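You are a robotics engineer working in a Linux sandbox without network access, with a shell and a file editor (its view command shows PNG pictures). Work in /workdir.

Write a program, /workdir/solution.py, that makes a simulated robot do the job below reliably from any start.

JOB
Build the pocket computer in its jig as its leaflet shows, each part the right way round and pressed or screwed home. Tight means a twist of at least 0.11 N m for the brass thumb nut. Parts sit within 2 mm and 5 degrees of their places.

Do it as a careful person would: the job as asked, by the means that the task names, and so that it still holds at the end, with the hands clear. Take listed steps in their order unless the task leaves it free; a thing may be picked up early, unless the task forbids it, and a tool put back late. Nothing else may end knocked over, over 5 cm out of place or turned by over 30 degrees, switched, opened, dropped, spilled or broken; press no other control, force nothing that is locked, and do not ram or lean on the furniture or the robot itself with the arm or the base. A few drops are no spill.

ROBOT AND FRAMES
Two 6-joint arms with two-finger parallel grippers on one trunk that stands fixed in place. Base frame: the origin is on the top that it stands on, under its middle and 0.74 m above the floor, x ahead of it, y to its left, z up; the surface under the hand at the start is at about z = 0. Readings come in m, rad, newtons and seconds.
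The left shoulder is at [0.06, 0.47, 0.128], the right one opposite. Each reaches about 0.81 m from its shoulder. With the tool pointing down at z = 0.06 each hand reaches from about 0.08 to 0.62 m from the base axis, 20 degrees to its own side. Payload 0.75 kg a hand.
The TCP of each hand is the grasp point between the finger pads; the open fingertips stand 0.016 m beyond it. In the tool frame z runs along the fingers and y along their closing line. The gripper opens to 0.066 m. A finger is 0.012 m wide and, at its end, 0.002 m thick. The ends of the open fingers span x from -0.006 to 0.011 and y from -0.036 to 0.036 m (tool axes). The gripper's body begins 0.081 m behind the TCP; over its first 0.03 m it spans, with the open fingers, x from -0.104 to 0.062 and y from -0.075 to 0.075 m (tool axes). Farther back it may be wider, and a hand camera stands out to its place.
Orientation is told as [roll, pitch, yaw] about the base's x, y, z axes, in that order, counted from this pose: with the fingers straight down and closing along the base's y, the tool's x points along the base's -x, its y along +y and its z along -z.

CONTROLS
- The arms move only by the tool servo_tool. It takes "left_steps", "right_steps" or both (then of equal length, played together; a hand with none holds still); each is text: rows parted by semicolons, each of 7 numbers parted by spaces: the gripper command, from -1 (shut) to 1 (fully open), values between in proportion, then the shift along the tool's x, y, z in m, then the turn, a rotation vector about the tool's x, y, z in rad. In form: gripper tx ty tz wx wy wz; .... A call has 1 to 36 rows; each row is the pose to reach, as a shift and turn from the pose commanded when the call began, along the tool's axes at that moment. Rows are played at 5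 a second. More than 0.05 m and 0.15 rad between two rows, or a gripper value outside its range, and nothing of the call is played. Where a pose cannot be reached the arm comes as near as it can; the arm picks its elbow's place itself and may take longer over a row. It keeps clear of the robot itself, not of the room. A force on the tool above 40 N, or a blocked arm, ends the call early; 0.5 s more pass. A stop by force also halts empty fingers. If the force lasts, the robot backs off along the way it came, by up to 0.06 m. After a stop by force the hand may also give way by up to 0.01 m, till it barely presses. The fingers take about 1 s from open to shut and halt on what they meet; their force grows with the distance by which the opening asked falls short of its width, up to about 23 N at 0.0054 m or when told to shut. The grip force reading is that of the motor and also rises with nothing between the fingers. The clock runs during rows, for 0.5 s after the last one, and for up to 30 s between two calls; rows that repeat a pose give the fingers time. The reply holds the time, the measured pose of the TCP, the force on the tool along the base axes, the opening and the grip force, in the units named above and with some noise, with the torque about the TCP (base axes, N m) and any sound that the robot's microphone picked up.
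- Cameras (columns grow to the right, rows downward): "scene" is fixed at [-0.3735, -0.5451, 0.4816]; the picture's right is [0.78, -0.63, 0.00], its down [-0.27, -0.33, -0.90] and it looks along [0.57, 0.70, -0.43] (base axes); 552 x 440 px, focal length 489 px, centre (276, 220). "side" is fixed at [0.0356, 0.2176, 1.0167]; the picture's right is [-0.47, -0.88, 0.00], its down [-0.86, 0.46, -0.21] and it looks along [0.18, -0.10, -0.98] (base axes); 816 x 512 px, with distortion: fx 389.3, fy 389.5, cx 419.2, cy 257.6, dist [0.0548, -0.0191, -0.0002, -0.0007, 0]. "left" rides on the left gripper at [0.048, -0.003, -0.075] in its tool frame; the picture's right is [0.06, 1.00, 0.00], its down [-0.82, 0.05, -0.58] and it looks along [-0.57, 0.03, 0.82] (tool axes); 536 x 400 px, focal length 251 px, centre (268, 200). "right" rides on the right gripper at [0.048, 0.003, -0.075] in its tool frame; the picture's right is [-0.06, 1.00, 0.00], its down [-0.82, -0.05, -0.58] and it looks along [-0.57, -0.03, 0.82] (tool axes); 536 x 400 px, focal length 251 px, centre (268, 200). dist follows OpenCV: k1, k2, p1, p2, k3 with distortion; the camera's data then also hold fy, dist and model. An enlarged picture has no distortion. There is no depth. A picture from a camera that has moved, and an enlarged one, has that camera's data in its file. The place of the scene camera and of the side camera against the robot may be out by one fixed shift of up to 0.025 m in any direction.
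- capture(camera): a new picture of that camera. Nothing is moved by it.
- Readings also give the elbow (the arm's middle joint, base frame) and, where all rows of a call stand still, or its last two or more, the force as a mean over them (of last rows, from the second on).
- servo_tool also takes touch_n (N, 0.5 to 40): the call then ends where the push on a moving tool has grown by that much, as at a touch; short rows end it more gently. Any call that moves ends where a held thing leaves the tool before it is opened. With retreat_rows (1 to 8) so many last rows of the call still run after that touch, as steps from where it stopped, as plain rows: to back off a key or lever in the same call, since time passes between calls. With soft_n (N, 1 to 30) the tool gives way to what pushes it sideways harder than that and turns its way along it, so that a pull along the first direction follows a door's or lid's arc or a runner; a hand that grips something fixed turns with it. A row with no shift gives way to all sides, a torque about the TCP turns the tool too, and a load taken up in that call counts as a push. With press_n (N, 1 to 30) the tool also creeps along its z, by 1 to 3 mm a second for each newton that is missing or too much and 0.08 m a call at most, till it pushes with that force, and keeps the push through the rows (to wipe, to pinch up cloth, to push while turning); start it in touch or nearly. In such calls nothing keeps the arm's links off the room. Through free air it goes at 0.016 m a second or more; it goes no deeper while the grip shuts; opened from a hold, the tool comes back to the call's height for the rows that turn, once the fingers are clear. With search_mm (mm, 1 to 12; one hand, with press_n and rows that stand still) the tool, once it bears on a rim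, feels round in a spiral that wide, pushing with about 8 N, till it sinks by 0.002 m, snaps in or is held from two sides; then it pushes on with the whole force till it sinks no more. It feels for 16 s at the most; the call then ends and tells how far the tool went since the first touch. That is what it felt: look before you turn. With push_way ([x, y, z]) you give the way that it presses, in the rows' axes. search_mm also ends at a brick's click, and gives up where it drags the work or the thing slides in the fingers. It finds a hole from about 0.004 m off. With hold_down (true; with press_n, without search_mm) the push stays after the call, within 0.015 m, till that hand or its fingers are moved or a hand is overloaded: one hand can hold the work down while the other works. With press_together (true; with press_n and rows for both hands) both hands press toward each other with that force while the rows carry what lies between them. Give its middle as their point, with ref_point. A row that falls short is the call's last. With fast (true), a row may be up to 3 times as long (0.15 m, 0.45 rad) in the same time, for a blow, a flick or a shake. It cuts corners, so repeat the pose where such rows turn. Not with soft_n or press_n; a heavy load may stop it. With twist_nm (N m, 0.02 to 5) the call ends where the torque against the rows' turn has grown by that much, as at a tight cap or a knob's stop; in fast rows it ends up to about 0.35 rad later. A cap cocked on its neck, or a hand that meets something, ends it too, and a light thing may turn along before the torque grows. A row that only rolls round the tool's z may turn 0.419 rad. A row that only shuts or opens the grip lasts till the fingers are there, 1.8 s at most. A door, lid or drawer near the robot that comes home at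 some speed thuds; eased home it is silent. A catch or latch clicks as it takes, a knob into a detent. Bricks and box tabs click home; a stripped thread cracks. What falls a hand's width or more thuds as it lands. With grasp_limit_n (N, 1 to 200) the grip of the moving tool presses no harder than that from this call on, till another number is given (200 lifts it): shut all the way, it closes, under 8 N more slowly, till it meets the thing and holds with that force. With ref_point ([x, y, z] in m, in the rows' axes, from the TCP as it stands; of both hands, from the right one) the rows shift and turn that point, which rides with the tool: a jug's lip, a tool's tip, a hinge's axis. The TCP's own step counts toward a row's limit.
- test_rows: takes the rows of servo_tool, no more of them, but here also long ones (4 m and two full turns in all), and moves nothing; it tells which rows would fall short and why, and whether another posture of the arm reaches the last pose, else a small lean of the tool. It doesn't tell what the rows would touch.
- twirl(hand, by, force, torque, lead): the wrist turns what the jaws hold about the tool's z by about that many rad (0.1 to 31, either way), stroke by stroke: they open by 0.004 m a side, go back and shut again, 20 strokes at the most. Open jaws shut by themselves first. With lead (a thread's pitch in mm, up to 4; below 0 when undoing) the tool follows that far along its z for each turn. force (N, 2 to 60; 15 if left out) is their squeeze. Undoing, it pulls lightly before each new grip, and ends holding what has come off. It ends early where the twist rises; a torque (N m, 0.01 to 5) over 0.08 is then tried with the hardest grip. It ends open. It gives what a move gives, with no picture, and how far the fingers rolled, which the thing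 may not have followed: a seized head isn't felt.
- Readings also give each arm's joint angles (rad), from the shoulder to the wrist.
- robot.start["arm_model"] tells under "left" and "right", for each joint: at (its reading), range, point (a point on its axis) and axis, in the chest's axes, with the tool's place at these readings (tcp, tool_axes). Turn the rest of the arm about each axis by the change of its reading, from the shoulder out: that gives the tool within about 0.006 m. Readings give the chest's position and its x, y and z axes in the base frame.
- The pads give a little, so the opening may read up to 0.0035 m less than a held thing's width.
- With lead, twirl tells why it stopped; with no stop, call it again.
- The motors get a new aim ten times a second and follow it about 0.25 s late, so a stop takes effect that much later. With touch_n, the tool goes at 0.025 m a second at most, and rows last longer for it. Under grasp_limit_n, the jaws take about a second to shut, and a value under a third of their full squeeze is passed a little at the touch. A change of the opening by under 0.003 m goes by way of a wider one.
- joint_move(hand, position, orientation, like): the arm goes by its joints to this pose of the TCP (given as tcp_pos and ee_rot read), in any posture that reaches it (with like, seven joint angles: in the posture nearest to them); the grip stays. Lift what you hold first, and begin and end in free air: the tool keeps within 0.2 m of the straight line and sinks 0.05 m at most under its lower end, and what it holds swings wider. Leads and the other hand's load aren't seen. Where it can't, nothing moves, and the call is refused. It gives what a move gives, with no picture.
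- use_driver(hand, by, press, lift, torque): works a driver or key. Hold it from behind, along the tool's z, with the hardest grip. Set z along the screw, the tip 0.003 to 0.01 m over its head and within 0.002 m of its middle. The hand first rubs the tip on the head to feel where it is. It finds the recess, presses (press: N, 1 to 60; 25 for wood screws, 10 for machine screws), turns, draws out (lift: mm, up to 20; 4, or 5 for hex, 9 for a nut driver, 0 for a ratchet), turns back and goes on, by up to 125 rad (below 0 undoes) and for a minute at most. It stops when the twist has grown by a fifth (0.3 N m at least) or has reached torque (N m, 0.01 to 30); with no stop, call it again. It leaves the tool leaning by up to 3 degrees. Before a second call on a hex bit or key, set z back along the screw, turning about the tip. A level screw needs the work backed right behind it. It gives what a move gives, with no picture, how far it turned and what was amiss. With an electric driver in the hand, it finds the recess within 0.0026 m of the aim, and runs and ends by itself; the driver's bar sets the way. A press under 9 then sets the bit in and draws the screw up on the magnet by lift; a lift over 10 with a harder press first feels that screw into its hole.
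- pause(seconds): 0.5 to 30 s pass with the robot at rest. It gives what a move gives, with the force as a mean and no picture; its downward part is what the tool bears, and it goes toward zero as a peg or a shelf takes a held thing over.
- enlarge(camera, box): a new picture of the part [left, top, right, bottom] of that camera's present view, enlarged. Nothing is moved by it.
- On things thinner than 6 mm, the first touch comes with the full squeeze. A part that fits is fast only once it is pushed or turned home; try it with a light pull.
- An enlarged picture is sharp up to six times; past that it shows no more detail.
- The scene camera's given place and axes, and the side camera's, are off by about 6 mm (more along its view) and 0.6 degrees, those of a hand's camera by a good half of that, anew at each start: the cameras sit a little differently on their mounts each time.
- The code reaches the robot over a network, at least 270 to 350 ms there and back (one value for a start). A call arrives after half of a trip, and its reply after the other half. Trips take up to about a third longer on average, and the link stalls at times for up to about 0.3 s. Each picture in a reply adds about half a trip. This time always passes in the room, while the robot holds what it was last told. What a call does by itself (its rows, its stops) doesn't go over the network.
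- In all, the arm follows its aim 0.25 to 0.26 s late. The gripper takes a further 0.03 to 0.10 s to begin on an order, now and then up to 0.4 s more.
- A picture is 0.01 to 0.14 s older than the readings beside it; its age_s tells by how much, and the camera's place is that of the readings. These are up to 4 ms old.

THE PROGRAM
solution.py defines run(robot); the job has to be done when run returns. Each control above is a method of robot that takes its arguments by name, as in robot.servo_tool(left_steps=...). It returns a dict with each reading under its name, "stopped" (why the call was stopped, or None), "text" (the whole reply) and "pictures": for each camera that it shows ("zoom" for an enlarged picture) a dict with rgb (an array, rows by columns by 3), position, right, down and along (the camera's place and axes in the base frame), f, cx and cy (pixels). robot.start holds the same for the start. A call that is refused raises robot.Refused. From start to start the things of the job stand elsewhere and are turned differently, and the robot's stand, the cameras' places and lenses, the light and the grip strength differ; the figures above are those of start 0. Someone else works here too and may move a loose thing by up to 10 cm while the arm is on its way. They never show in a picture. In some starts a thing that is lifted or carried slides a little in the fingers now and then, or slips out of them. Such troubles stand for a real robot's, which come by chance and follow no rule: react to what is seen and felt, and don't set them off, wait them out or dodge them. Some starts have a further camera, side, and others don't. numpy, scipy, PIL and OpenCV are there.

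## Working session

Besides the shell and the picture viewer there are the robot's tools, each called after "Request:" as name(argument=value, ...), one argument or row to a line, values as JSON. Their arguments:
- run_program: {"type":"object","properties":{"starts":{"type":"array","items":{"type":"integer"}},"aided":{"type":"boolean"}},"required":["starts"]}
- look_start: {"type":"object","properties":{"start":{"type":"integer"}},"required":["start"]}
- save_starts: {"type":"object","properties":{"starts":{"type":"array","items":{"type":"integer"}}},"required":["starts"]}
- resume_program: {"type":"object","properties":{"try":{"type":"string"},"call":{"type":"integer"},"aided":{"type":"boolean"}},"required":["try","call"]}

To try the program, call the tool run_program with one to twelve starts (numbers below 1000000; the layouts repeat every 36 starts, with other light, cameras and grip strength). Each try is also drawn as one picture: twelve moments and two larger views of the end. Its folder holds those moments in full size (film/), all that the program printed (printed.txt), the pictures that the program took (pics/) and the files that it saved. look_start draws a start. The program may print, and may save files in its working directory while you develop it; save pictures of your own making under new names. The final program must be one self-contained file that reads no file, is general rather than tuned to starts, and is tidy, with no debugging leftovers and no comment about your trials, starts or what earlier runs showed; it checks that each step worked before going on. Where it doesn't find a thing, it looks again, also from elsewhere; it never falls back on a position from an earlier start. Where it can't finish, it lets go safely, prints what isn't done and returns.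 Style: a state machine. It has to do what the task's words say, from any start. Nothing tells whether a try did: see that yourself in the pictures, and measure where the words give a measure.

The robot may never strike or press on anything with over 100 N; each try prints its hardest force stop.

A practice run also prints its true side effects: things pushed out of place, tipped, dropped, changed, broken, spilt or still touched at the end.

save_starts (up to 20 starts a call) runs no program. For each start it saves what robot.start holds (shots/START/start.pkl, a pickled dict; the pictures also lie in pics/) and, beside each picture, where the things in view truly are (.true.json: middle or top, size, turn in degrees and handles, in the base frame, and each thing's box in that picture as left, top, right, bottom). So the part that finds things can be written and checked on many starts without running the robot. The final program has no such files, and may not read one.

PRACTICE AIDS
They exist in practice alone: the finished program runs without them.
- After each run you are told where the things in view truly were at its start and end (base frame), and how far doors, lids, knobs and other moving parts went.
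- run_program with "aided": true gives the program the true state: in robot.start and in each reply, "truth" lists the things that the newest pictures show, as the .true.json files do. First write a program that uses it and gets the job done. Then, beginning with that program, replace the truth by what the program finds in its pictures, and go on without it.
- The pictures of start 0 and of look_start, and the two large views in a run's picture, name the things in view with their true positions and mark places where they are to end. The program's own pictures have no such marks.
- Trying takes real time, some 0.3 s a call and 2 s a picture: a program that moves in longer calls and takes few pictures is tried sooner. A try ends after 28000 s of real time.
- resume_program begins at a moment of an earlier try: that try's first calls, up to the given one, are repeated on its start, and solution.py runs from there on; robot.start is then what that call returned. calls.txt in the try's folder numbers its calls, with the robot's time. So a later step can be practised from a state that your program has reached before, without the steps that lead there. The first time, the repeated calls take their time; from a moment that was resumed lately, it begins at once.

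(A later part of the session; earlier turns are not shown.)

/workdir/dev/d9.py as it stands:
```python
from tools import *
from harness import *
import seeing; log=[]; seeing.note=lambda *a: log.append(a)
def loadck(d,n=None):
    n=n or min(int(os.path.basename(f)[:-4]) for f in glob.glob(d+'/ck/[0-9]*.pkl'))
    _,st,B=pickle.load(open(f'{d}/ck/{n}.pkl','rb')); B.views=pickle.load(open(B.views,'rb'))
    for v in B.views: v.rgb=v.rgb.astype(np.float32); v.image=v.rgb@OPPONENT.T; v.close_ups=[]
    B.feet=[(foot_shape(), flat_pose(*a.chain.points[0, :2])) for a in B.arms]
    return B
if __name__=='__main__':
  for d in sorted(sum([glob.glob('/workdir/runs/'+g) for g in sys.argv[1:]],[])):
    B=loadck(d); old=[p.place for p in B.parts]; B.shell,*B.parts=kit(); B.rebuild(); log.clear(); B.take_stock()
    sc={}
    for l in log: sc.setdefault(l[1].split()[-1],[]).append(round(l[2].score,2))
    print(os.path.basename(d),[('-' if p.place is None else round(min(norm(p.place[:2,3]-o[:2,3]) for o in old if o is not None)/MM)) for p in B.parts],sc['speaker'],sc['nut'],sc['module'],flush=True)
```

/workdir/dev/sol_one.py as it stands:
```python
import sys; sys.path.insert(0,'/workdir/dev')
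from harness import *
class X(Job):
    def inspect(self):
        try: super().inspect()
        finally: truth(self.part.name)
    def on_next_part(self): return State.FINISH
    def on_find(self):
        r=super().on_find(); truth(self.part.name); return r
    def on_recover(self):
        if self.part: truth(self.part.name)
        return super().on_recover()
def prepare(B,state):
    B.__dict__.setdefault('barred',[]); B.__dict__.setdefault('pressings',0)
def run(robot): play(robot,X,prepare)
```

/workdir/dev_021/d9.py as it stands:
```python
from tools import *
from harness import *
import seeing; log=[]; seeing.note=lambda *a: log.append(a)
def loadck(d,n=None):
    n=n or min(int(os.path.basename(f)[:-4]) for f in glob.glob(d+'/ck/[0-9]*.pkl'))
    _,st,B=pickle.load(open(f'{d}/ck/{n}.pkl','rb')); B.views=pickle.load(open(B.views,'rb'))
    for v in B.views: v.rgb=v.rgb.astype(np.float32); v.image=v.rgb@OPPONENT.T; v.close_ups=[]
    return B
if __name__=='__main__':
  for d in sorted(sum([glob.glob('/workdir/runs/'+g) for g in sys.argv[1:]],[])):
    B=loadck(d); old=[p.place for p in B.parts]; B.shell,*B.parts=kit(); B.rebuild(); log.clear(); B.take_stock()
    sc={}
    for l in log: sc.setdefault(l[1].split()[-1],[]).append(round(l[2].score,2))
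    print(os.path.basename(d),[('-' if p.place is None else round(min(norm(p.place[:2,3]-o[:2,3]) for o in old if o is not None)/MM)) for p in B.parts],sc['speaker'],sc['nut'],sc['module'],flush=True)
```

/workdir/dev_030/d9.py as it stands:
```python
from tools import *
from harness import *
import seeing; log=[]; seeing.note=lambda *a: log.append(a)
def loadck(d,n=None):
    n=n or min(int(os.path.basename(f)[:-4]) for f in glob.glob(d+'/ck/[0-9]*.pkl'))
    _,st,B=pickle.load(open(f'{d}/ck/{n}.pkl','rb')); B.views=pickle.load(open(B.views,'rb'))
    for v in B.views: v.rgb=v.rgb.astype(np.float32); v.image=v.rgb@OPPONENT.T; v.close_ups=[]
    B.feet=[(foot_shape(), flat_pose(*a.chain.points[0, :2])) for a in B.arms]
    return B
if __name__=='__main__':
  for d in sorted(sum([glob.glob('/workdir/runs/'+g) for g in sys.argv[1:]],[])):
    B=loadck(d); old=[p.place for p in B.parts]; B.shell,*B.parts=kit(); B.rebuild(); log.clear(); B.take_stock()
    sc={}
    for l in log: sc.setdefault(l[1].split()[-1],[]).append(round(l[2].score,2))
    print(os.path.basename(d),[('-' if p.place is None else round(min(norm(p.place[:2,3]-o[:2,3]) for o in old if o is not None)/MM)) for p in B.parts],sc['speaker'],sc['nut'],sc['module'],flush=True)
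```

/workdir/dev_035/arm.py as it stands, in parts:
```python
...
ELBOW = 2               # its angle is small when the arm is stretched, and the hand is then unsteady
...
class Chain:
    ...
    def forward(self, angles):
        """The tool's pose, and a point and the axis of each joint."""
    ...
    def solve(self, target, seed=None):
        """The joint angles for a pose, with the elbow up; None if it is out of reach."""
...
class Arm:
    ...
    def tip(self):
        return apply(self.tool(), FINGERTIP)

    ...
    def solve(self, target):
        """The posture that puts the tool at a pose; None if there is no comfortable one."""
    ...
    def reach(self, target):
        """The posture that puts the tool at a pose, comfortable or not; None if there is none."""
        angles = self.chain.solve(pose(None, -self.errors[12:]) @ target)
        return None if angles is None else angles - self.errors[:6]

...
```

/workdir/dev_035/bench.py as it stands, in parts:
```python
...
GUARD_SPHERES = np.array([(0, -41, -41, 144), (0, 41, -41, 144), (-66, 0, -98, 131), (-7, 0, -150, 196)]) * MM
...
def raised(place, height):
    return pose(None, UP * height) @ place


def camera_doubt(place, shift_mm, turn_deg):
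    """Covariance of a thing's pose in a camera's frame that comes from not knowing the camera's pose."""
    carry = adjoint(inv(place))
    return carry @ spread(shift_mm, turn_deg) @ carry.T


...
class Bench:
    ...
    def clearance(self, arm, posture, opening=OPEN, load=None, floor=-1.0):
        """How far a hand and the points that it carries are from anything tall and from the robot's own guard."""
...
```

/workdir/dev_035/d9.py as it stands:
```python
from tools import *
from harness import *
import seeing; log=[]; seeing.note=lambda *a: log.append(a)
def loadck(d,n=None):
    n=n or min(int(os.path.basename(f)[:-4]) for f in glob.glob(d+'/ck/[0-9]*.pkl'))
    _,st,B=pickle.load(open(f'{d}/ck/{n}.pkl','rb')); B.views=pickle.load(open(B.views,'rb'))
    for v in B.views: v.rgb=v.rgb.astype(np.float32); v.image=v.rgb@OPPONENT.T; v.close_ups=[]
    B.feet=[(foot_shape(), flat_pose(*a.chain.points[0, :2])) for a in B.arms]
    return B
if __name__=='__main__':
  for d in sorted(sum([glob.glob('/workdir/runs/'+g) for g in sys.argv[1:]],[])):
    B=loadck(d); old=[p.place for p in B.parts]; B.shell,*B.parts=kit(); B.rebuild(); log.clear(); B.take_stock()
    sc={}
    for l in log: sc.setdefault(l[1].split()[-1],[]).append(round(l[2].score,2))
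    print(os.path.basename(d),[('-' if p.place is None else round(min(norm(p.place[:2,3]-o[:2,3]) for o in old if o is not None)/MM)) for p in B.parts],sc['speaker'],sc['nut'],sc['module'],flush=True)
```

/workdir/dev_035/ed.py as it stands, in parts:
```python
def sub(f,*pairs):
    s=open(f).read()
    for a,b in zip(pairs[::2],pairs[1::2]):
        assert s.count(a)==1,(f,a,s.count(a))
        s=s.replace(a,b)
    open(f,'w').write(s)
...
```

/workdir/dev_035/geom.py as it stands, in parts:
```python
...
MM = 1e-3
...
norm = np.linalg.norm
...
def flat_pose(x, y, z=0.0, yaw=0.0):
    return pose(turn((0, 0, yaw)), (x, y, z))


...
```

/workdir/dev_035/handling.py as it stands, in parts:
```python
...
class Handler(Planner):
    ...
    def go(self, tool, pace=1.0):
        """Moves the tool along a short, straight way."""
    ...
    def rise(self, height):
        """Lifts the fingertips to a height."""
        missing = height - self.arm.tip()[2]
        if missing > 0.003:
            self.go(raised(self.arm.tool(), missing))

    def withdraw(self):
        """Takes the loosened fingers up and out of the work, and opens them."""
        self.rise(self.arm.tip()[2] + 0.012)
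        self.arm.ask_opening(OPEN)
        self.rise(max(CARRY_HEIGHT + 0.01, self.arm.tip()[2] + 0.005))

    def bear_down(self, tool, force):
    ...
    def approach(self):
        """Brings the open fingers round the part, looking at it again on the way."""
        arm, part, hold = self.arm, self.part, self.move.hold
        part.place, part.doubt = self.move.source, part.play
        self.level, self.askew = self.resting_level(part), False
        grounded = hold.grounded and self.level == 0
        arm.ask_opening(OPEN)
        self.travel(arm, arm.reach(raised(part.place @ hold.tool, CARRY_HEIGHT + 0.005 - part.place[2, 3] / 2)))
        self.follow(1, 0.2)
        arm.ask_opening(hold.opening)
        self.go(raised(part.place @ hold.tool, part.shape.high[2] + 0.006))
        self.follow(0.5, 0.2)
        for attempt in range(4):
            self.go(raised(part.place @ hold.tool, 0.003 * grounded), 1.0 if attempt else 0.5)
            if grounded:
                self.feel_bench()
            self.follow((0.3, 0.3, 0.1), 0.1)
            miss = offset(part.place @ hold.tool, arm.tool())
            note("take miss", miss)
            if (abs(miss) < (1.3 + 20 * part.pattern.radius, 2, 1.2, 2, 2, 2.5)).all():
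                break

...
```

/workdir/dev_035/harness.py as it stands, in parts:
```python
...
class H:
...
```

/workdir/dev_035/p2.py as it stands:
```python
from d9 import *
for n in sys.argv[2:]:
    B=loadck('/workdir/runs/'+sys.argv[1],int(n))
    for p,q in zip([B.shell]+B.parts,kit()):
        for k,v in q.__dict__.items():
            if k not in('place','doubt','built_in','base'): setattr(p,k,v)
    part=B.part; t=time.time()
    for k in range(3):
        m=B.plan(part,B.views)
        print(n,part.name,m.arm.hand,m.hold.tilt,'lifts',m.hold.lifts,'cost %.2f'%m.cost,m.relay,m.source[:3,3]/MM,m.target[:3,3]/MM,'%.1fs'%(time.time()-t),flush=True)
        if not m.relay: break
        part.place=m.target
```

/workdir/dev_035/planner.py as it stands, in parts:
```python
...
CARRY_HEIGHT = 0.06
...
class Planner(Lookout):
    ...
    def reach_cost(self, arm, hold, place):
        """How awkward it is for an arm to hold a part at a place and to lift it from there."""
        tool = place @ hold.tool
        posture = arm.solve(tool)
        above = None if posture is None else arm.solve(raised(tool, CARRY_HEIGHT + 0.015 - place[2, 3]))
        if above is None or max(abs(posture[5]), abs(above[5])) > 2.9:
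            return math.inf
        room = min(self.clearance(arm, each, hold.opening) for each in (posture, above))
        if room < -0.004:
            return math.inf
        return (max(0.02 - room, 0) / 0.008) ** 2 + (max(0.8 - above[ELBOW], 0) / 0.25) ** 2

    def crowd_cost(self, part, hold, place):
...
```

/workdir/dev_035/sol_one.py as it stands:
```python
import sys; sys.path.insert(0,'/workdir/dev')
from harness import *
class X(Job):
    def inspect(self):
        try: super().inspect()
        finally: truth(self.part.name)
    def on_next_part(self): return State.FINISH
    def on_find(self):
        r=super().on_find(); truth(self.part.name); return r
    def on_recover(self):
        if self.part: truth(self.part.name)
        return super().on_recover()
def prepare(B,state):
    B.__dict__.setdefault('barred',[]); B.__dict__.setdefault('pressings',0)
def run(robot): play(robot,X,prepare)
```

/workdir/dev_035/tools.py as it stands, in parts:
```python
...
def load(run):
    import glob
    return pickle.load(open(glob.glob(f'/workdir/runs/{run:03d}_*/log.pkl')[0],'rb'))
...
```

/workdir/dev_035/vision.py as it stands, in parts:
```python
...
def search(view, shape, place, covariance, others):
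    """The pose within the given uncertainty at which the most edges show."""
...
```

```bash
cd /workdir/dev; cat > q2.py <<'EOF'
from d9 import *
import re
from scipy.optimize import least_squares
np.set_printoptions(precision=0,suppress=True,linewidth=200)
B=loadck('/workdir/runs/036_start5072',85); a=B.arms[1]; a.errors[:]=0
S=[d[5] for d in pickle.load(open('guard_data.pkl','rb')) if d[1]!=.036 and not(d[1]==0)]; n0=len(S); OK=[]
for T,q,w,room,t in pickle.load(open('/workdir/runs/017_start32/tr.pkl','rb')):
    m=re.search(r'short: row 3 \(row 3: the arm would meet the robot.s body; short by ([\d.]+)',t)
    if m and float(m[1])<.072: S.append(raised(T,float(m[1])))
    elif 'short' not in t: OK+=[T,raised(T,.04),raised(T,.08)]
n1=len(S)
for Q,t in pickle.load(open('/workdir/runs/015_start13/bodymap.pkl','rb')):
    m=re.search(r'\(row (\d+): the arm would meet the robot.s body; short by ([\d.]+)',t)
    if m and int(m[1])>=9:
        k=int(m[1])-1; A,C=a.chain.forward(Q[k-1])[0],a.chain.forward(Q[k])[0]
        f=min(1,float(m[2])/norm(A[:3,3]-C[:3,3])); S.append(a.chain.forward(Q[k]+(Q[k-1]-Q[k])*f)[0])
    elif 'every' in t: OK.append(a.chain.forward(Q[-1])[0])
S=np.array(S); OK=np.array(OK); foot=a.chain.points[0]*(1,1,0); print(n0,n1,len(S),len(OK),foot)
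def gaps(T,H,body):
    c=np.einsum('nij,kj->nki',T[:,:3,:3],H[:,:3])+(T[:,:3,3]-foot)[:,None]/MM
    r=norm(c[...,:2],axis=2)
    return np.min([np.hypot(r,c[...,2]-np.clip(c[...,2],lo,hi))-R-H[:,3] for lo,hi,R in body],0).min(1)
old=lambda T:gaps(T,GUARD_SPHERES/MM,[(34,34,0)])
P=[0,5,25,50,75,95,100]
print('old',np.percentile(old(S),P),old(OK).min())
def HH(p,n):
    h=p[:4*n].reshape(n,4); return np.vstack([h,h*(1,-1,1,1)])
def model(p,n,T): return gaps(T,HH(p,n),[(-100,p[4*n],0),(-100,p[4*n+1],p[4*n+2])])
if __name__=='__main__':
  rng=np.random.default_rng(0)
  for n,base in ((3,[0,35,5,100, 0,60,-80,120, -70,0,-100,120]),(4,[0,35,5,100, 0,60,-80,120, -70,0,-100,120, 40,0,-90,120]),(5,[0,35,5,100, 0,60,-80,120, -70,0,-100,120, 40,0,-90,120, 0,50,-35,110])):
    best=None
    for k in range(25):
        p0=np.array(base+[100,20,15.]); p=p0+rng.normal(size=len(p0))*12*(k>0)
        r=least_squares(lambda p:np.r_[model(p,n,S),np.minimum(model(p,n,OK),0),(p-p0)*.02],p,loss='soft_l1',f_scale=2)
        if best is None or r.cost<best.cost: best=r
    e=model(best.x,n,S); print(n,round(best.cost),best.x,np.percentile(e,P),np.percentile(e[:n0],P),model(best.x,n,OK).min(),flush=True)
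EOF
python q2.py
```

```text
52 192 385 329 [ 0. -0.  0.]
old [-13.  -8.  -3.   2.   6.  16.  33.] -10.413259072371602
3 2530 [   1.   37.   -7.  107.    0.   40.  -71.  127.   -8.   -0. -118.  158.   61.   38.   24.] [-15. -10.  -4.   0.   4.   9.  15.] [-15. -13.  -6.  -0.   3.  10.  12.] -11.20664763008557
4 2426 [   0.   35.   -7.  102.    0.   40.  -69.  120.  -83.  -10.  -95.   79.   55.    0. -141.  106.   73.   40.   30.] [-16. -10.  -3.   0.   4.   8.  14.] [-14. -13.  -6.  -1.   4.  10.  12.] -9.987996540923263
5 2330 [   2.   31.    8.  110.   -0.   40.  -73.  139.  -71.   -2. -104.  114.   62.    0. -137.  117.    1.   40.  -23.  123.   53.   39.   12.] [-18.  -9.  -3.   0.   3.   8.  14.] [-18. -13.  -6.  -0.   3.   7.  11.] -9.284813297550286
```

```bash
cd /workdir/dev; python - <<'EOF'
from ed import sub
sub('bench.py','''def camera_doubt(''','''def backed(tool, height):
    """The tool's pose, drawn back along the fingers until it is so much higher."""
    return tool @ flat_pose(0, 0, height / tool[2, 2])


def camera_doubt(''')
sub('planner.py','''        """How awkward it is for an arm to hold a part at a place and to lift it from there."""
        tool = place @ hold.tool
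        posture = arm.solve(tool)
        above = None if posture is None else arm.solve(raised(tool, CARRY_HEIGHT + 0.015 - place[2, 3]))
        if above is None or max(abs(posture[5]), abs(above[5])) > 2.9:
            return math.inf
        room = min(self.clearance(arm, each, hold.opening) for each in (posture, above))
        if room < -0.004:
            return math.inf
        return (max(0.02 - room, 0) / 0.008) ** 2 + (max(0.8 - above[ELBOW], 0) / 0.25) ** 2
''','''        """How awkward it is for an arm to hold a part at a place, to lift it from there and to draw back from it."""
        tool, height = place @ hold.tool, CARRY_HEIGHT + 0.015 - place[2, 3]
        room, bend = math.inf, math.inf
        for each in (tool, raised(tool, height), backed(tool, height)):
            posture = arm.solve(each)
            if posture is None or abs(posture[5]) > 2.9:
                return math.inf
            room, bend = min(room, self.clearance(arm, posture, hold.opening)), min(bend, posture[ELBOW])
            if room < -0.004:
                return math.inf
        return (max(0.02 - room, 0) / 0.008) ** 2 + (max(0.8 - bend, 0) / 0.25) ** 2
''')
sub('handling.py','''        self.rise(max(CARRY_HEIGHT + 0.01, self.arm.tip()[2] + 0.005))
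''','''        self.go(backed(self.arm.tool(), max(CARRY_HEIGHT + 0.01 - self.arm.tip()[2], 0.005)))
''','''arm.reach(raised(part.place @ hold.tool, CARRY_HEIGHT + 0.005 - part.place[2, 3] / 2)))''','''arm.reach(backed(part.place @ hold.tool, CARRY_HEIGHT + 0.005 - part.place[2, 3] / 2)))''',
'''        self.go(raised(part.place @ hold.tool, part.shape.high[2] + 0.006))''','''        self.go(backed(part.place @ hold.tool, part.shape.high[2] + 0.006))''')
EOF
cat ed.py; diff -r ../dev_035 . -x __pycache__ | grep -v '^Only'; python p2.py 036_start5072 85; python p2.py 036_start68 92; (python d6.py 0 1 2 3 4 5 6 7 8 9 10 11 12 13 14 15 16 17 > /tmp/d6a.txt &  python d6.py 18 19 20 21 22 23 24 25 26 27 28 29 30 31 32 33 34 35 > /tmp/d6b.txt; wait); cat /tmp/d6a.txt /tmp/d6b.txt
```

```text
def sub(f,*pairs):
    s=open(f).read()
    for a,b in zip(pairs[::2],pairs[1::2]):
        assert s.count(a)==1,(f,a,s.count(a))
        s=s.replace(a,b)
    open(f,'w').write(s)
def between(f,a,b,new):
    s=open(f).read(); i=s.index(a); j=s.index(b,i) if b else len(s); open(f,'w').write(s[:i]+new+s[j:])
diff -r -x __pycache__ ../dev_035/bench.py ./bench.py
25a26,30
> def backed(tool, height):
>     """The tool's pose, drawn back along the fingers until it is so much higher."""
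>     return tool @ flat_pose(0, 0, height / tool[2, 2])
> 
> 
diff -r -x __pycache__ ../dev_035/handling.py ./handling.py
54c54
<         self.rise(max(CARRY_HEIGHT + 0.01, self.arm.tip()[2] + 0.005))
---
>         self.go(backed(self.arm.tool(), max(CARRY_HEIGHT + 0.01 - self.arm.tip()[2], 0.005)))
100c100
<         self.travel(arm, arm.reach(raised(part.place @ hold.tool, CARRY_HEIGHT + 0.005 - part.place[2, 3] / 2)))
---
>         self.travel(arm, arm.reach(backed(part.place @ hold.tool, CARRY_HEIGHT + 0.005 - part.place[2, 3] / 2)))
103c103
<         self.go(raised(part.place @ hold.tool, part.shape.high[2] + 0.006))
---
>         self.go(backed(part.place @ hold.tool, part.shape.high[2] + 0.006))
diff -r -x __pycache__ ../dev_035/planner.py ./planner.py
49,58c49,59
<         """How awkward it is for an arm to hold a part at a place and to lift it from there."""
<         tool = place @ hold.tool
<         posture = arm.solve(tool)
<         above = None if posture is None else arm.solve(raised(tool, CARRY_HEIGHT + 0.015 - place[2, 3]))
<         if above is None or max(abs(posture[5]), abs(above[5])) > 2.9:
<             return math.inf
<         room = min(self.clearance(arm, each, hold.opening) for each in (posture, above))
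<         if room < -0.004:
<             return math.inf
<         return (max(0.02 - room, 0) / 0.008) ** 2 + (max(0.8 - above[ELBOW], 0) / 0.25) ** 2
---
>         """How awkward it is for an arm to hold a part at a place, to lift it from there and to draw back from it."""
>         tool, height = place @ hold.tool, CARRY_HEIGHT + 0.015 - place[2, 3]
>         room, bend = math.inf, math.inf
>         for each in (tool, raised(tool, height), backed(tool, height)):
>             posture = arm.solve(each)
>             if posture is None or abs(posture[5]) > 2.9:
>                 return math.inf
>             room, bend = min(room, self.clearance(arm, posture, hold.opening)), min(bend, posture[ELBOW])
>             if room < -0.004:
>                 return math.inf
>         return (max(0.02 - room, 0) / 0.008) ** 2 + (max(0.8 - bend, 0) / 0.25) ** 2
85 processor module right 30 lifts True cost 10.33 True [  95.65 -360.1    -0.19] [120.  56.   0.] 1.8s
85 processor module left 0 lifts True cost 0.00 False [120.  56.   0.] [269.94  25.85  15.48] 2.0s
92 processor module right 30 lifts True cost 10.02 True [  96.5  -359.73   -0.47] [120.  56.   0.] 1.6s
92 processor module left 0 lifts True cost 0.00 False [120.  56.   0.] [269.69  26.82  15.03] 1.7s
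0 [0.24 0.15] boar:R[2.9]>(0.14,-0.06)L modu:R[2.9]>(0.12,0.07)L spea:R[3.0]>(0.18,-0.00)L unit:L-10 10s
1 [0.24 0.  ] cell:L10 cell:<r12>L 3s
2 [0.24 0.  ]  3s
3 [0.24 0.1 ] boar:R10 modu:R[2.8]>(0.12,0.07)L sink:<r10>L-10[2.1] spea:R10 cell:L-10[1.9] unit:R10 5s
4 [0.24 0.  ] modu:R[3.8]*SP>(0.13,-0.05)L cell:L20[4.6]*SP>(0.13,0.06)L cell:<r12>L10[1.8] 6s
5 [0.24 0.  ] cell:<r2>R-20[14.6]*SP>(0.13,-0.05)L 4s
6 [0.24 0.  ]  3s
9 [0.24 0.  ]  3s
10 [0.24 0.  ] modu:<r13>R cell:L-10[2.2] 3s
12 [0.24 0.  ] spea:R-10 nut:<r7>R[2.6] 6s
13 [0.24 0.  ]  3s
16 [0.24 0.  ]  3s
17 [0.24 0.  ]  4s
18 [0.24 0.  ] spea:<r14>R20[3.3] cell:R-10 7s
19 [0.24 0.  ] cell:R-10 3s
20 [0.24 0.  ] cell:<r12>R-10[1.7] 3s
21 [0.24 0.  ] boar:R[7.0]>(0.06,-0.27)R modu:R10[4.1]*SP>(0.13,-0.06)L cell:<r14>R 7s
22 [0.24 0.  ] unit:<r7>R10[3.4] 3s
26 [0.24 0.  ]  6s
27 [0.24 0.  ]  5s
28 [0.24 0.1 ] boar:R10 modu:R[2.7]>(0.14,-0.04)L sink:L10 nut:R[2.7]>(0.13,0.06)L unit:R10 12s
29 [0.24 0.05] modu:R20[2.9] cell:L-10[5.6]*SP>(0.13,0.07)L nut:R[2.7]>(0.13,-0.04)L 12s
30 [0.2 0.1] boar:R10 modu:R[3.1]>(0.18,-0.06)L nut:R[2.8]>(0.13,-0.04)L unit:R-10 8s
31 [0.24 0.1 ] modu:R[2.8]>(0.13,0.06)L sink:R20[2.9] spea:<r13>R10[1.8] cell:L-10 nut:R[2.7]>(0.20,-0.04)L unit:R10 10s
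32 [0.24 0.  ] modu:<r5>R30[9.2]*SP>(0.12,0.06)L cell:<r7>L10[6.7]*SP>(0.26,0.15)L cell:R10 6s
33 [0.24 0.  ] cell:L-10[3.6] 4s
34 [0.24 0.05] modu:R20[2.9] sink:R10 cell:L20[2.8] nut:R[2.7]>(0.13,0.06)L 9s
35 [0.24 0.  ]  3s
```

```bash
cd /workdir; cp dev/sol_one.py solution.py; echo /workdir/runs/036_start5072/ck/85.pkl > resume.txt
```

```text
(no output)
```

Request:
resume_program(
  try="036_start5072",
  call=85,
  aided=true,
)

```text
start 5072: the program ran to its end; ended at 468 s after 174 calls; force stops 0; side effects: none; picture: runs/038_start5072/film.png
truly, at the start (base frame, m): main board middle [0.101, -0.154, 0.005], turned -65.0 degrees; round speaker middle [0.273, -0.27, 0.006], turned 158.0 degrees; middle frame middle [0.154, 0.218, 0.012], turned -41.0 degrees; processor module middle [0.099, -0.36, 0.004], turned 122.0 degrees; copper heat sink middle [0.143, -0.035, 0.005], turned 118.0 degrees; lithium cell middle [0.462, 0.086, 0.009], turned 101.0 degrees; lithium cell middle [0.354, -0.08, 0.011], turned -171.0 degrees; brass thumb nut middle [0.216, -0.35, 0.006], turned -43.0 degrees; brass thumb nut middle [0.32, -0.222, 0.006], turned -48.0 degrees; screen unit middle [0.344, 0.205, 0.006], turned 96.0 degrees; keyboard unit middle [0.451, -0.262, 0.006], turned -136.0 degrees; back shell middle [0.245, 0.0, 0.023], turned -90.0 degrees; pocket computer leaflet middle [0.577, 0.052, 0.133], turned -92.0 degrees; yellow banana plug middle [0.241, -0.458, 0.006], turned -1.0 degrees; black banana plug middle [0.305, -0.483, 0.006], turned -1.0 degrees; red banana plug middle [0.175, -0.438, 0.006], turned -1.0 degrees
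truly, at the end (base frame, m): main board middle [0.276, 0.001, 0.018], turned -90.0 degrees; round speaker middle [0.273, -0.27, 0.006], turned 158.0 degrees; middle frame middle [0.154, 0.218, 0.012], turned -41.0 degrees; processor module middle [0.273, 0.029, 0.019], turned -91.0 degrees; copper heat sink middle [0.143, -0.035, 0.005], turned 118.0 degrees; lithium cell middle [0.462, 0.086, 0.009], turned 101.0 degrees; lithium cell middle [0.354, -0.08, 0.011], turned -171.0 degrees; brass thumb nut middle [0.216, -0.35, 0.006], turned -43.0 degrees; brass thumb nut middle [0.32, -0.222, 0.006], turned -48.0 degrees; screen unit middle [0.344, 0.205, 0.006], turned 96.0 degrees; keyboard unit middle [0.451, -0.262, 0.006], turned -136.0 degrees; yellow banana plug middle [0.241, -0.458, 0.006], turned -1.0 degrees; red banana plug middle [0.175, -0.438, 0.006], turned -1.0 degrees; black banana plug middle [0.305, -0.483, 0.006], turned -1.0 degrees; scorched board middle [0.25, 0.605, 0.008], turned -97.0 degrees; green banana plug middle [0.274, -0.628, 0.006], turned -1.0 degrees
Not done: copper heat sink, round speaker, lithium cell, lithium cell, middle frame, brass thumb nut, brass thumb nut, screen unit, keyboard unit (the catch of the processor module does not shut).
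```

```bash
cd /workdir; rm resume.txt; cp final_035.py solution.py; cut -c1-190 runs/038_start5072/out.txt
```

```text
#85 STATE State.PLAN processor module 
#87 plan right 30 10.33 True [  95.65 -360.1    -0.19] [120.  56.   0.] 
#87 STATE State.TAKE processor module 
#89 follow processor module [0.78 s0.75 n127 l0.81 v0.84 f1.0] [-0.8   0.26 -0.17 -0.09 -0.1   0.01]  o001
#91 follow processor module [0.63 s0.52 n112 l0.78 v0.82 f1.0] [-0.35  0.2  -0.15 -0.21  0.32  0.44]  o002
#93 push 4 [ 0.73  0.3  -0.78  0.06  0.01 -0.01] F[-1. -4. 10.] Mz -0.04 w61.7 
#94 push 4 [ 0.61  0.24 -0.85  0.17 -0.05 -0.11] F[-1. -3. 11.] Mz -0.11 w61.7 
#95 push 7 [ 0.61  0.24 -0.85  0.17 -0.05 -0.11] F[-1. -2. 16.] Mz -0.04 w62.0 
#96 felt 1.11 3.45 
#97 follow processor module [0.62 s0.48 n125 l0.79 v0.81 f1.0] [ 0.07  0.49 -0.03  0.01  0.01  0.1 ]  o003
#97 take miss [ 0.    0.41 -0.04  0.15 -0.12 -0.  ] 
#98 closed 51.80 
#99 gripped processor module [0.59 s0.45 n122 l0.77 v0.81 f1.0] [ 0.21  0.31 -0.12 -0.33  0.58 -0.04]  o004
#99 STATE State.RELAY processor module 
#102 held processor module [0.83 s0.85 n177 l0.80 v1.00 f1.0] [0.82 s0.84 n175 l0.81 v1.00 f1.0] [ 0.04 -0.16 -2.15  1.71  1.26 -0.21]  o005
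#104 held processor module [0.76 s0.77 n177 l0.75 v1.00 f1.0] [0.75 s0.75 n178 l0.75 v1.00 f1.0] [ 0.26 -0.2  -1.38  0.1  -0.04 -0.2 ]  o006
#106 push 4 [-2.74 -0.99 -2.94  0.19 -1.67 -1.2 ] F[ 0. -1.  2.] Mz 0.03 w51.8 
#107 push 4 [-2.45 -0.56 -2.07  0.09 -1.49 -1.09] F[-0. -2.  8.] Mz 0.11 w51.8 
#108 push 7 [-2.06 -0.41 -1.96  0.09 -1.47 -1.39] F[-2. -5. 11.] Mz -0.13 w51.8 
#112 STATE State.PLAN processor module 
#112 plan left 0 0.00 False [121.57  53.03   0.57] [270.14  26.43  14.9 ] 
#115 jig [0.00 s0.82 n798 l0.00 v0.00 f0.0] [ 0.02  1.2   0.29  0.04  0.27 -0.04]  o007
#115 base main board [0.00 s0.90 n331 l0.00 v0.00 f0.0] [-0.01 -0.07  0.   -0.    0.    0.11]  o008
#115 STATE State.TAKE processor module 
#117 follow processor module [0.96 s1.00 n94 l0.91 v1.00 f1.0] [-0.16  1.09 -0.18 -0.12  0.11  0.02]  o009
#119 follow processor module [0.94 s0.97 n118 l0.91 v1.00 f1.0] [-0.29 -0.21 -0.3  -0.61 -0.29  0.02]  o010
#121 follow processor module [0.91 s0.91 n127 l0.91 v1.00 f1.0] [ 0.17  0.16 -0.3  -0.05 -0.02  0.11]  o011
#121 take miss [ 2.06  1.23 -1.49  0.06  0.03  0.07] 
#123 follow processor module [0.93 s0.94 n132 l0.91 v1.00 f1.0] [ 0.   -0.05 -0.16 -0.28  0.33 -0.05]  o012
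#123 take miss [ 0.25  0.36 -1.54  0.1  -0.22 -0.06] 
#125 follow processor module [0.91 s0.91 n128 l0.91 v1.00 f1.0] [-0.14  0.06 -0.25  0.   -0.49  0.11]  o013
#125 take miss [-0.11  0.66 -1.32  0.73 -0.37  0.43] 
#127 follow processor module [0.93 s0.95 n129 l0.91 v1.00 f1.0] [ 0.04  0.03 -0.24  0.19  0.32 -0.11]  o014
#127 take miss [ 1.06  0.77 -1.7  -0.29 -0.18 -0.06] 
#128 closed 42.80 
#129 gripped processor module [0.81 s0.89 n113 l0.90 v0.99 f0.0] [ 1.    0.91 -0.25  0.    0.48  0.14]  o015
#129 STATE State.INSERT processor module 
#131 held processor module [0.80 s0.89 n110 l0.90 v0.99 f0.0] [0.81 s0.91 n110 l0.90 v0.99 f0.0] [-0.   -0.13 -0.38  0.25 -0.18 -0.01]  o016
#133 held processor module [0.76 s0.78 n117 l0.91 v0.99 f0.0] [0.76 s0.78 n115 l0.91 v0.99 f0.0] [-0.05 -0.09 -0.   -0.6   0.49  0.06]  o017
#133 jig [0.00 s0.87 n637 l0.00 v0.00 f0.0] [ 0.04  0.28 -0.19  0.01  0.04 -0.  ]  o018
#133 misfit [ 0.46  2.72 45.95 -0.68  0.43  0.22] 
#135 held processor module [0.78 s0.83 n111 l0.92 v0.99 f0.0] [0.78 s0.82 n109 l0.92 v0.99 f0.0] [-0.06 -0.02 -0.13  0.33  0.28 -0.  ]  o019
#135 jig [0.00 s0.84 n608 l0.00 v0.00 f0.0] [-0.14  0.38  0.15 -0.04  0.04 -0.  ]  o020
#135 misfit [-1.78  3.    6.97  0.98 -0.21 -0.06] 
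#137 held processor module [0.76 s0.77 n111 l0.92 v0.99 f0.0] [0.75 s0.75 n111 l0.92 v0.99 f0.0] [-0.12 -0.03 -0.19 -0.35  1.46  0.  ]  o021
#137 jig [0.00 s0.84 n590 l0.00 v0.00 f0.0] [-0.    0.41  0.07 -0.08  0.02 -0.  ]  o022
#137 misfit [-0.13  1.32  7.49 -0.45  1.23 -0.33] 
#139 held processor module [0.81 s0.87 n87 l0.92 v0.99 f0.0] [0.80 s0.86 n86 l0.92 v0.99 f0.0] [-0.1  -0.13 -0.21 -0.32  0.87  0.  ]  o023
#139 jig [0.00 s0.87 n554 l0.00 v0.00 f0.0] [-0.03  0.12 -0.21 -0.12 -0.01 -0.06]  o024
#139 misfit [-0.83  1.17  6.05  0.1  -0.33 -0.18] 
#141 held processor module [0.80 s0.86 n110 l0.91 v0.99 f0.0] [0.79 s0.84 n108 l0.91 v0.99 f0.0] [-0.08 -0.09 -0.18 -0.04  0.4   0.01]  o025
#141 jig [0.00 s0.84 n601 l0.00 v0.00 f0.0] [-0.14  0.18 -0.06 -0.06  0.06 -0.  ]  o026
#141 misfit [-0.59  2.97  6.11  0.8  -0.88 -0.29] 
#143 held processor module [0.76 s0.77 n109 l0.92 v0.99 f0.0] [0.75 s0.76 n111 l0.92 v0.99 f0.0] [-0.12 -0.02 -0.16 -0.55  1.56  0.01]  o027
#143 jig [0.00 s0.83 n599 l0.00 v0.00 f0.0] [-0.16  0.21 -0.12 -0.05  0.05  0.  ]  o028
#143 misfit [ 0.7   1.21  7.13 -0.66  0.83 -0.15] 
#145 held processor module [0.82 s0.90 n87 l0.92 v0.99 f0.0] [0.80 s0.86 n90 l0.92 v0.99 f0.0] [-0.11 -0.11 -0.22 -0.44  0.96  0.01]  o029
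#145 jig [0.00 s0.85 n551 l0.00 v0.00 f0.0] [ 0.15  0.03 -0.15 -0.11 -0.02 -0.06]  o030
#145 misfit [-0.32  0.92  6.06 -0.08 -0.55 -0.07] 
#146 push 4 [-1.18 -1.57 -1.86  0.18 -0.08  0.1 ] F[-1.  2.  2.] Mz -0.09 w42.8 
#147 push 4 [-0.58 -0.61 -0.34 -0.04  0.1   0.1 ] F[-0.  1.  5.] Mz 0.0 w42.8 
#148 push 4 [ 0.02  0.48 -0.01 -0.32  0.17  0.1 ] F[-1.  1.  6.] Mz -0.02 w42.8 
#149 push 7 [ 0.02  0.47  0.09 -0.32  0.17 -0.13] F[-2.  4.  8.] Mz -0.11 w42.8 
#151 held processor module [0.79 s0.84 n109 l0.92 v0.98 f0.0] [0.79 s0.84 n109 l0.92 v0.98 f0.0] [-0.09 -0.16 -0.18 -0.51  0.5   0.05]  o031
#151 jig [0.00 s0.86 n580 l0.00 v0.00 f0.0] [-0.03  0.38 -0.21 -0.14  0.01 -0.03]  o032
#151 misfit [ 0.42  3.03  0.6   0.35 -0.99  0.08] 
#152 push 7 [-0.55  0.43 -0.5  -0.14 -0.19 -0.15] F[-3.  7.  6.] Mz -0.05 w42.8 
#153 push 10 [-0.55  0.62 -0.09 -0.19 -0.14 -0.15] F[-0. -0. 12.] Mz 0.0 w42.8 
#155 held processor module [0.79 s0.85 n106 l0.91 v0.99 f0.0] [0.79 s0.84 n107 l0.91 v0.99 f0.0] [-0.08 -0.2  -0.12 -0.36  0.19  0.04]  o033
#155 jig [0.00 s0.86 n575 l0.00 v0.00 f0.0] [-0.02  0.28 -0.25 -0.15 -0.01 -0.03]  o034
#155 misfit [ 0.32  2.81  0.64  0.23 -0.67  0.04] 
#159 STATE State.PRESS processor module 
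#161 jig [0.00 s0.92 n627 l0.00 v0.00 f0.0] [ 0.88 -2.16 -0.16 -0.1  -0.03  0.06]  o035
#161 hover miss [ -1.41   1.18 -37.55  -0.11  -0.     0.25] 
#163 jig [0.00 s0.89 n587 l0.00 v0.00 f0.0] [-0.   -0.34  0.21  0.11 -0.11 -0.01]  o036
#163 hover miss [ 0.17  1.23 -0.15 -0.21  0.09  0.11] 
#165 jig [0.00 s0.89 n590 l0.00 v0.00 f0.0] [ 0.07  0.11 -0.23  0.02 -0.02  0.02]  o037
#165 hover miss [-0.1   0.58 -0.22 -0.06  0.05 -0.16] 
#166 push 4 [ 0.2   0.65 -3.96 -0.36  0.18 -0.01] F[-1.  2.  2.] Mz 0.12 w34.7 
#167 push 4 [ 0.1   0.45 -2.96 -0.36  0.18 -0.01] F[-4.  7.  5.] Mz -0.03 w34.7 
#168 push 4 [ 0.1   0.25 -2.86 -0.36  0.18 -0.01] F[-4.  7.  7.] Mz 0.01 w34.7 
#169 push 7 [ 0.1   0.25 -2.76 -0.36  0.18 -0.01] F[-3.  5.  9.] Mz 0.02 w34.7 
#170 push 7 [ 0.1   0.15 -2.76 -0.36  0.18 -0.01] F[-3.  5.  9.] Mz 0.05 w34.7 
#171 push 10 [ 0.1   0.15 -2.56 -0.36  0.18  0.11] F[-2.  3. 12.] Mz 0.02 w34.7 
#172 push 14 [ 0.2   0.05 -2.46 -0.24  0.17  0.11] F[-0. -0. 18.] Mz 0.0 w34.7 
#175 UNHEARD 2.47 
#175 SETBACK the catch of the processor module does not shut  
#175 STATE State.RECOVER processor module 
#175 truth [('r module', [0.274, 0.027, 0.021], [0.016, 0.026], -90.0, 4)] 
#179 STATE State.FIND processor module 
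#181 discover processor module [0.95 s0.95 n132 l0.95 v1.00 f1.0] [272.34  24.47  17.62]  o038
#181 truth [('r module', [0.274, 0.027, 0.021], [0.016, 0.026], -90.0, 4)] 
#181 STATE State.PLAN processor module 
#181 plan left -10 4.25 False [272.34  24.47  17.62] [270.02  26.44  14.9 ] 
#183 jig [0.00 s0.87 n683 l0.00 v0.00 f0.0] [-0.13  1.32 -0.37 -0.18  0.2  -0.01]  o039
#183 base main board [0.00 s0.64 n403 l0.00 v0.00 f0.0] [ 0.11  0.07  0.   -0.   -0.   -0.06]  o040
#183 STATE State.TAKE processor module 
#185 follow processor module [0.86 s0.81 n72 l0.93 v1.00 f1.0] [-1.05  0.76 -2.04 -0.08  0.04  0.58]  o041
#187 follow processor module [0.65 s0.46 n134 l0.90 v1.00 f1.0] [-0.15 -0.28  0.17 -0.32  0.61 -0.12]  o042
#189 follow processor module [0.73 s0.58 n154 l0.92 v1.00 f1.0] [-0.26  0.71 -0.01 -3.1   4.82  0.65]  o043
#189 take miss [ 1.19 -2.86 -0.75 -4.56  3.16  1.48] 
#191 follow processor module [0.77 s0.63 n133 l0.93 v1.00 f1.0] [-0.38  0.02 -0.05  0.5   0.58 -0.12]  o044
#191 take miss [ 0.71 -0.53 -0.49 -0.46 -0.56  0.5 ] 
#192 closed 42.80 
#193 gripped processor module [0.68 s0.64 n121 l0.89 v0.99 f0.0] [-0.36 -0.36 -0.06  0.1   1.57  0.18]  o045
#193 STATE State.INSERT processor module 
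#194 push 4 [-1.23  0.21 -0.75  0.41  0.58  0.4 ] F[-4.  5.  4.] Mz 0.1 w42.8 
#195 push 7 [-1.02  0.2  -0.69  0.43  0.58  0.51] F[-3.  2.  9.] Mz 0.07 w42.8 
#197 held processor module [0.70 s0.67 n124 l0.90 v0.99 f0.0] [0.70 s0.67 n126 l0.90 v0.99 f0.0] [ 0.03 -0.42 -0.08  0.07 -0.84 -0.15]  o046
#197 jig [0.00 s0.70 n786 l0.00 v0.00 f0.0] [ 0.03 -0.24 -0.13 -0.13 -0.13 -0.04]  o047
#197 misfit [-1.33  2.17  1.37  0.86 -0.21 -0.86] 
#198 push 7 [-0.12  0.25 -0.72 -0.05  0.89  0.86] F[-3.  4.  8.] Mz -0.04 w42.8 
#199 push 10 [ 0.19  0.05 -0.68  0.11  1.17  0.76] F[-3.  2. 12.] Mz -0.02 w42.8 
#201 held processor module [0.70 s0.68 n106 l0.90 v0.97 f0.0] [0.69 s0.65 n109 l0.90 v0.97 f0.0] [ 0.02 -0.41 -0.03  0.09 -0.86 -0.16]  o048
#201 jig [0.00 s0.70 n772 l0.00 v0.00 f0.0] [-0.17 -0.2  -0.2  -0.08 -0.1  -0.03]  o049
#201 misfit [-0.37  4.15  1.16  1.44 -0.22 -0.75] 
#203 held processor module [0.66 s0.62 n144 l0.85 v0.99 f0.0] [0.65 s0.62 n143 l0.86 v0.99 f0.0] [ 0.12 -0.09  0.34 -3.59 -1.73 -0.03]  o050
#203 jig [0.00 s0.73 n777 l0.00 v0.00 f0.0] [-0.08 -0.19 -0.13 -0.08 -0.11 -0.03]  o051
#203 misfit [-0.86  2.54  5.2  -3.26 -1.3  -0.07] 
#205 held processor module [0.66 s0.63 n126 l0.85 v0.99 f0.0] [0.62 s0.55 n135 l0.85 v0.99 f0.0] [ 0.09  0.51  0.09 -0.71 -1.28 -0.16]  o052
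#205 jig [0.00 s0.77 n694 l0.00 v0.00 f0.0] [ 0.01 -0.14  0.05 -0.07 -0.12 -0.02]  o053
#205 misfit [-2.13  3.4   4.89  2.69  1.07 -0.26] 
#207 held processor module [0.63 s0.58 n146 l0.85 v0.99 f0.0] [0.65 s0.62 n149 l0.86 v0.99 f0.0] [ 0.09 -0.02  0.34 -3.58 -1.32 -0.13]  o054
#207 jig [0.00 s0.74 n760 l0.00 v0.00 f0.0] [-0.07 -0.44 -0.05 -0.08 -0.12 -0.03]  o055
#207 misfit [-1.38  3.9   7.76 -2.23 -0.54 -0.13] 
#209 held processor module [0.63 s0.57 n136 l0.86 v0.99 f0.0] [0.64 s0.58 n132 l0.86 v0.99 f0.0] [ 0.06  0.31  0.08 -1.43 -1.05 -0.17]  o056
#209 jig [0.00 s0.79 n688 l0.00 v0.00 f0.0] [ 0.04 -0.2  -0.14 -0.07 -0.11 -0.05]  o057
#209 misfit [-2.12  3.82  4.71  2.22  0.45 -0.28] 
#211 held processor module [0.64 s0.59 n147 l0.85 v0.99 f0.0] [0.66 s0.63 n146 l0.86 v0.99 f0.0] [ 0.1  -0.05  0.32 -3.43 -1.24 -0.12]  o058
#211 jig [0.00 s0.74 n766 l0.00 v0.00 f0.0] [ 0.01 -0.41 -0.06 -0.09 -0.12 -0.04]  o059
#211 misfit [-2.37  2.63  6.56 -2.02 -0.05 -0.02] 
#213 held processor module [0.66 s0.62 n146 l0.86 v0.99 f0.0] [0.67 s0.63 n145 l0.86 v0.99 f0.0] [ 0.1  -0.01  0.39 -3.52 -1.62 -0.04]  o060
#213 jig [0.00 s0.78 n682 l0.00 v0.00 f0.0] [-0.03 -0.37 -0.04 -0.11 -0.11 -0.01]  o061
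#213 misfit [-1.93  2.54  6.08 -0.24 -0.16 -0.08] 
#215 held processor module [0.62 s0.56 n135 l0.86 v0.99 f0.0] [0.62 s0.56 n135 l0.85 v0.99 f0.0] [ 0.07  0.43  0.04 -0.98 -1.17 -0.19]  o062
#215 jig [0.00 s0.77 n672 l0.00 v0.00 f0.0] [-0.17 -0.23 -0.02 -0.07 -0.09 -0.05]  o063
#215 misfit [-1.88  4.21  5.88  2.83  0.37 -0.17] 
#216 push 4 [ 0.27 -2.93 -2.02  0.63  0.32  0.04] F[-5.  9.  1.] Mz 0.04 w42.8 
#217 push 4 [ 1.62 -0.05 -1.41 -0.05  0.7   0.04] F[-1.  1.  5.] Mz 0.04 w42.8 
#218 push 4 [ 1.36 -0.05 -1.16  0.08  0.57  0.15] F[-4.  5.  4.] Mz 0.07 w42.8 
#219 push 7 [ 1.38 -0.05 -1.06  0.16  0.57  0.26] F[-3.  3.  8.] Mz -0.04 w42.8 
#221 held processor module [0.69 s0.66 n123 l0.90 v0.99 f0.0] [0.70 s0.67 n124 l0.90 v0.99 f0.0] [ 0.06 -0.41  0.11  0.25 -1.41 -0.1 ]  o064
#221 jig [0.00 s0.70 n783 l0.00 v0.00 f0.0] [-0.21 -0.51 -0.07 -0.16 -0.05 -0.04]  o065
#221 misfit [-1.74  3.48  1.7   1.96  0.05 -0.28] 
#222 push 7 [ 0.19 -0.21 -1.18  0.3   1.08  0.43] F[-5.  6.  7.] Mz 0.1 w42.8 
#223 push 10 [ 0.52 -0.01 -1.04  0.34  1.13  0.66] F[-2.  1. 12.] Mz 0.07 w42.8 
#225 held processor module [0.67 s0.62 n118 l0.90 v0.98 f0.0] [0.65 s0.59 n119 l0.90 v0.98 f0.0] [ 0.06 -0.41  0.02  0.18 -1.11 -0.15]  o066
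#225 jig [0.00 s0.69 n764 l0.00 v0.00 f0.0] [-0.15 -0.23 -0.29 -0.14 -0.07 -0.04]  o067
#225 misfit [-1.87  3.59  1.73  1.06  0.68 -0.74] 
#225 PECK failed [0. 0.] [-1.12  2.  ] 
#228 held processor module [0.65 s0.61 n147 l0.85 v0.99 f0.0] [0.65 s0.61 n148 l0.86 v0.99 f0.0] [ 0.07 -0.05  0.19 -2.82 -0.76 -0.21]  o068
#228 jig [0.00 s0.69 n775 l0.00 v0.00 f0.0] [-0.17 -0.23 -0.01 -0.11 -0.11 -0.01]  o069
#228 misfit [-0.37  1.7   5.21 -2.53  0.67 -0.07] 
#230 held processor module [0.65 s0.60 n143 l0.85 v0.99 f0.0] [0.67 s0.65 n145 l0.86 v0.99 f0.0] [ 0.1  -0.02  0.38 -3.45 -1.67 -0.11]  o070
#230 jig [0.00 s0.74 n695 l0.00 v0.00 f0.0] [-0.16 -0.22  0.03 -0.1  -0.08 -0.02]  o071
#230 misfit [-1.56  2.56  5.75 -0.47 -0.93  0.  ] 
#232 held processor module [0.66 s0.62 n144 l0.86 v0.99 f0.0] [0.67 s0.64 n143 l0.86 v0.99 f0.0] [ 0.09 -0.01  0.38 -3.43 -1.4  -0.11]  o072
#232 jig [0.00 s0.71 n556 l0.00 v0.00 f0.0] [ 0.06 -0.29  0.03 -0.11 -0.11 -0.01]  o073
#232 misfit [ 0.67  1.47  5.98  0.18  0.12 -0.04] 
#234 held processor module [0.64 s0.58 n146 l0.87 v0.99 f0.0] [0.64 s0.56 n144 l0.90 v0.99 f0.0] [ 0.06 -0.47  0.11 -0.55 -0.6  -0.1 ]  o074
#234 jig [0.00 s0.72 n555 l0.00 v0.00 f0.0] [-0.09 -0.4  -0.13 -0.1  -0.07 -0.  ]  o075
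#234 misfit [-0.83  0.07  5.42  2.81  1.3  -0.03] 
#236 held processor module [0.64 s0.59 n145 l0.85 v0.99 f0.0] [0.64 s0.60 n149 l0.86 v0.99 f0.0] [ 0.05 -0.07  0.08 -2.81 -0.33 -0.22]  o076
#236 jig [0.00 s0.68 n782 l0.00 v0.00 f0.0] [-0.06 -0.13 -0.17 -0.11 -0.11 -0.02]  o077
#236 misfit [-1.06  1.66  5.64 -2.13  0.21 -0.08] 
#238 held processor module [0.63 s0.57 n149 l0.86 v0.99 f0.0] [0.65 s0.60 n150 l0.86 v0.99 f0.0] [ 0.04 -0.02  0.1  -2.79 -0.21 -0.2 ]  o078
#238 jig [0.00 s0.75 n608 l0.00 v0.00 f0.0] [-0.04 -0.33  0.14 -0.11 -0.09  0.04]  o079
#238 misfit [-0.43  1.01  5.35  0.05  0.18 -0.08] 
#240 held processor module [0.64 s0.59 n149 l0.85 v0.99 f0.0] [0.64 s0.60 n149 l0.85 v0.99 f0.0] [ 0.05  0.08  0.13 -2.99 -0.29 -0.18]  o080
#240 jig [0.00 s0.74 n597 l0.00 v0.00 f0.0] [-0.06 -0.36  0.11 -0.1  -0.12  0.04]  o081
#240 misfit [-0.43  1.02  5.63 -0.17  0.14 -0.07] 
#241 push 4 [ 1.62 -2.54 -1.96  1.06  0.19 -0.17] F[-2.  4.  2.] Mz -0.08 w42.8 
#242 push 4 [ 1.46 -1.54 -1.71  0.7  -0.03  0.22] F[-2.  5.  6.] Mz 0.05 w42.8 
#243 HEARD snap 
#243 push 7 [ 0.78 -0.81  0.63  0.83 -0.15  0.33] F[-3.  4.  7.] Mz -0.02 w42.8 
#244 HEARD pop 
#247 STATE State.PRESS processor module 
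#249 jig [0.00 s0.77 n636 l0.00 v0.00 f0.0] [ 0.17 -1.19 -0.19  0.01 -0.4  -0.16]  o082
#249 hover miss [ -1.41  -0.14 -38.48  -0.29  -0.09  -0.22] 
#251 jig [0.00 s0.70 n591 l0.00 v0.00 f0.0] [-0.13 -0.15 -0.13  0.05 -0.2   0.1 ]  o083
#251 hover miss [-0.04 -0.3  -1.33 -0.11  0.24 -0.1 ] 
#252 push 4 [ 0.83  1.37 -4.69 -0.84  0.6   0.07] F[-1.  2.  2.] Mz 0.1 w34.7 
#253 push 4 [ 0.32  0.2  -2.09 -0.44  0.41 -0.11] F[ 0. -1.  5.] Mz -0.12 w34.7 
#254 HEARD snap 
#254 push 4 [ 0.12  0.1  -1.39 -0.5   0.42  0.18] F[-1.  2.  6.] Mz 0.08 w34.7 
#257 STATE State.INSPECT processor module 
#258 jig [0.00 s0.83 n638 l0.00 v0.00 f0.0] [ 0.23  0.43  0.07  0.04  0.03 -0.08]  o084
#258 INSPECT processor module [0.96 s1.00 n90 l0.92 v1.00 f1.0] [-0.5   0.55  0.02  0.56 -0.37 -0.41] 0  o085
#258 truth [('r module', [0.273, 0.029, 0.019], [0.015, 0.023], -91.0, 0)] 
#258 STATE State.NEXT_PART processor module 
#258 STATE State.FINISH processor module 
#259 END cpu 25.49 
```

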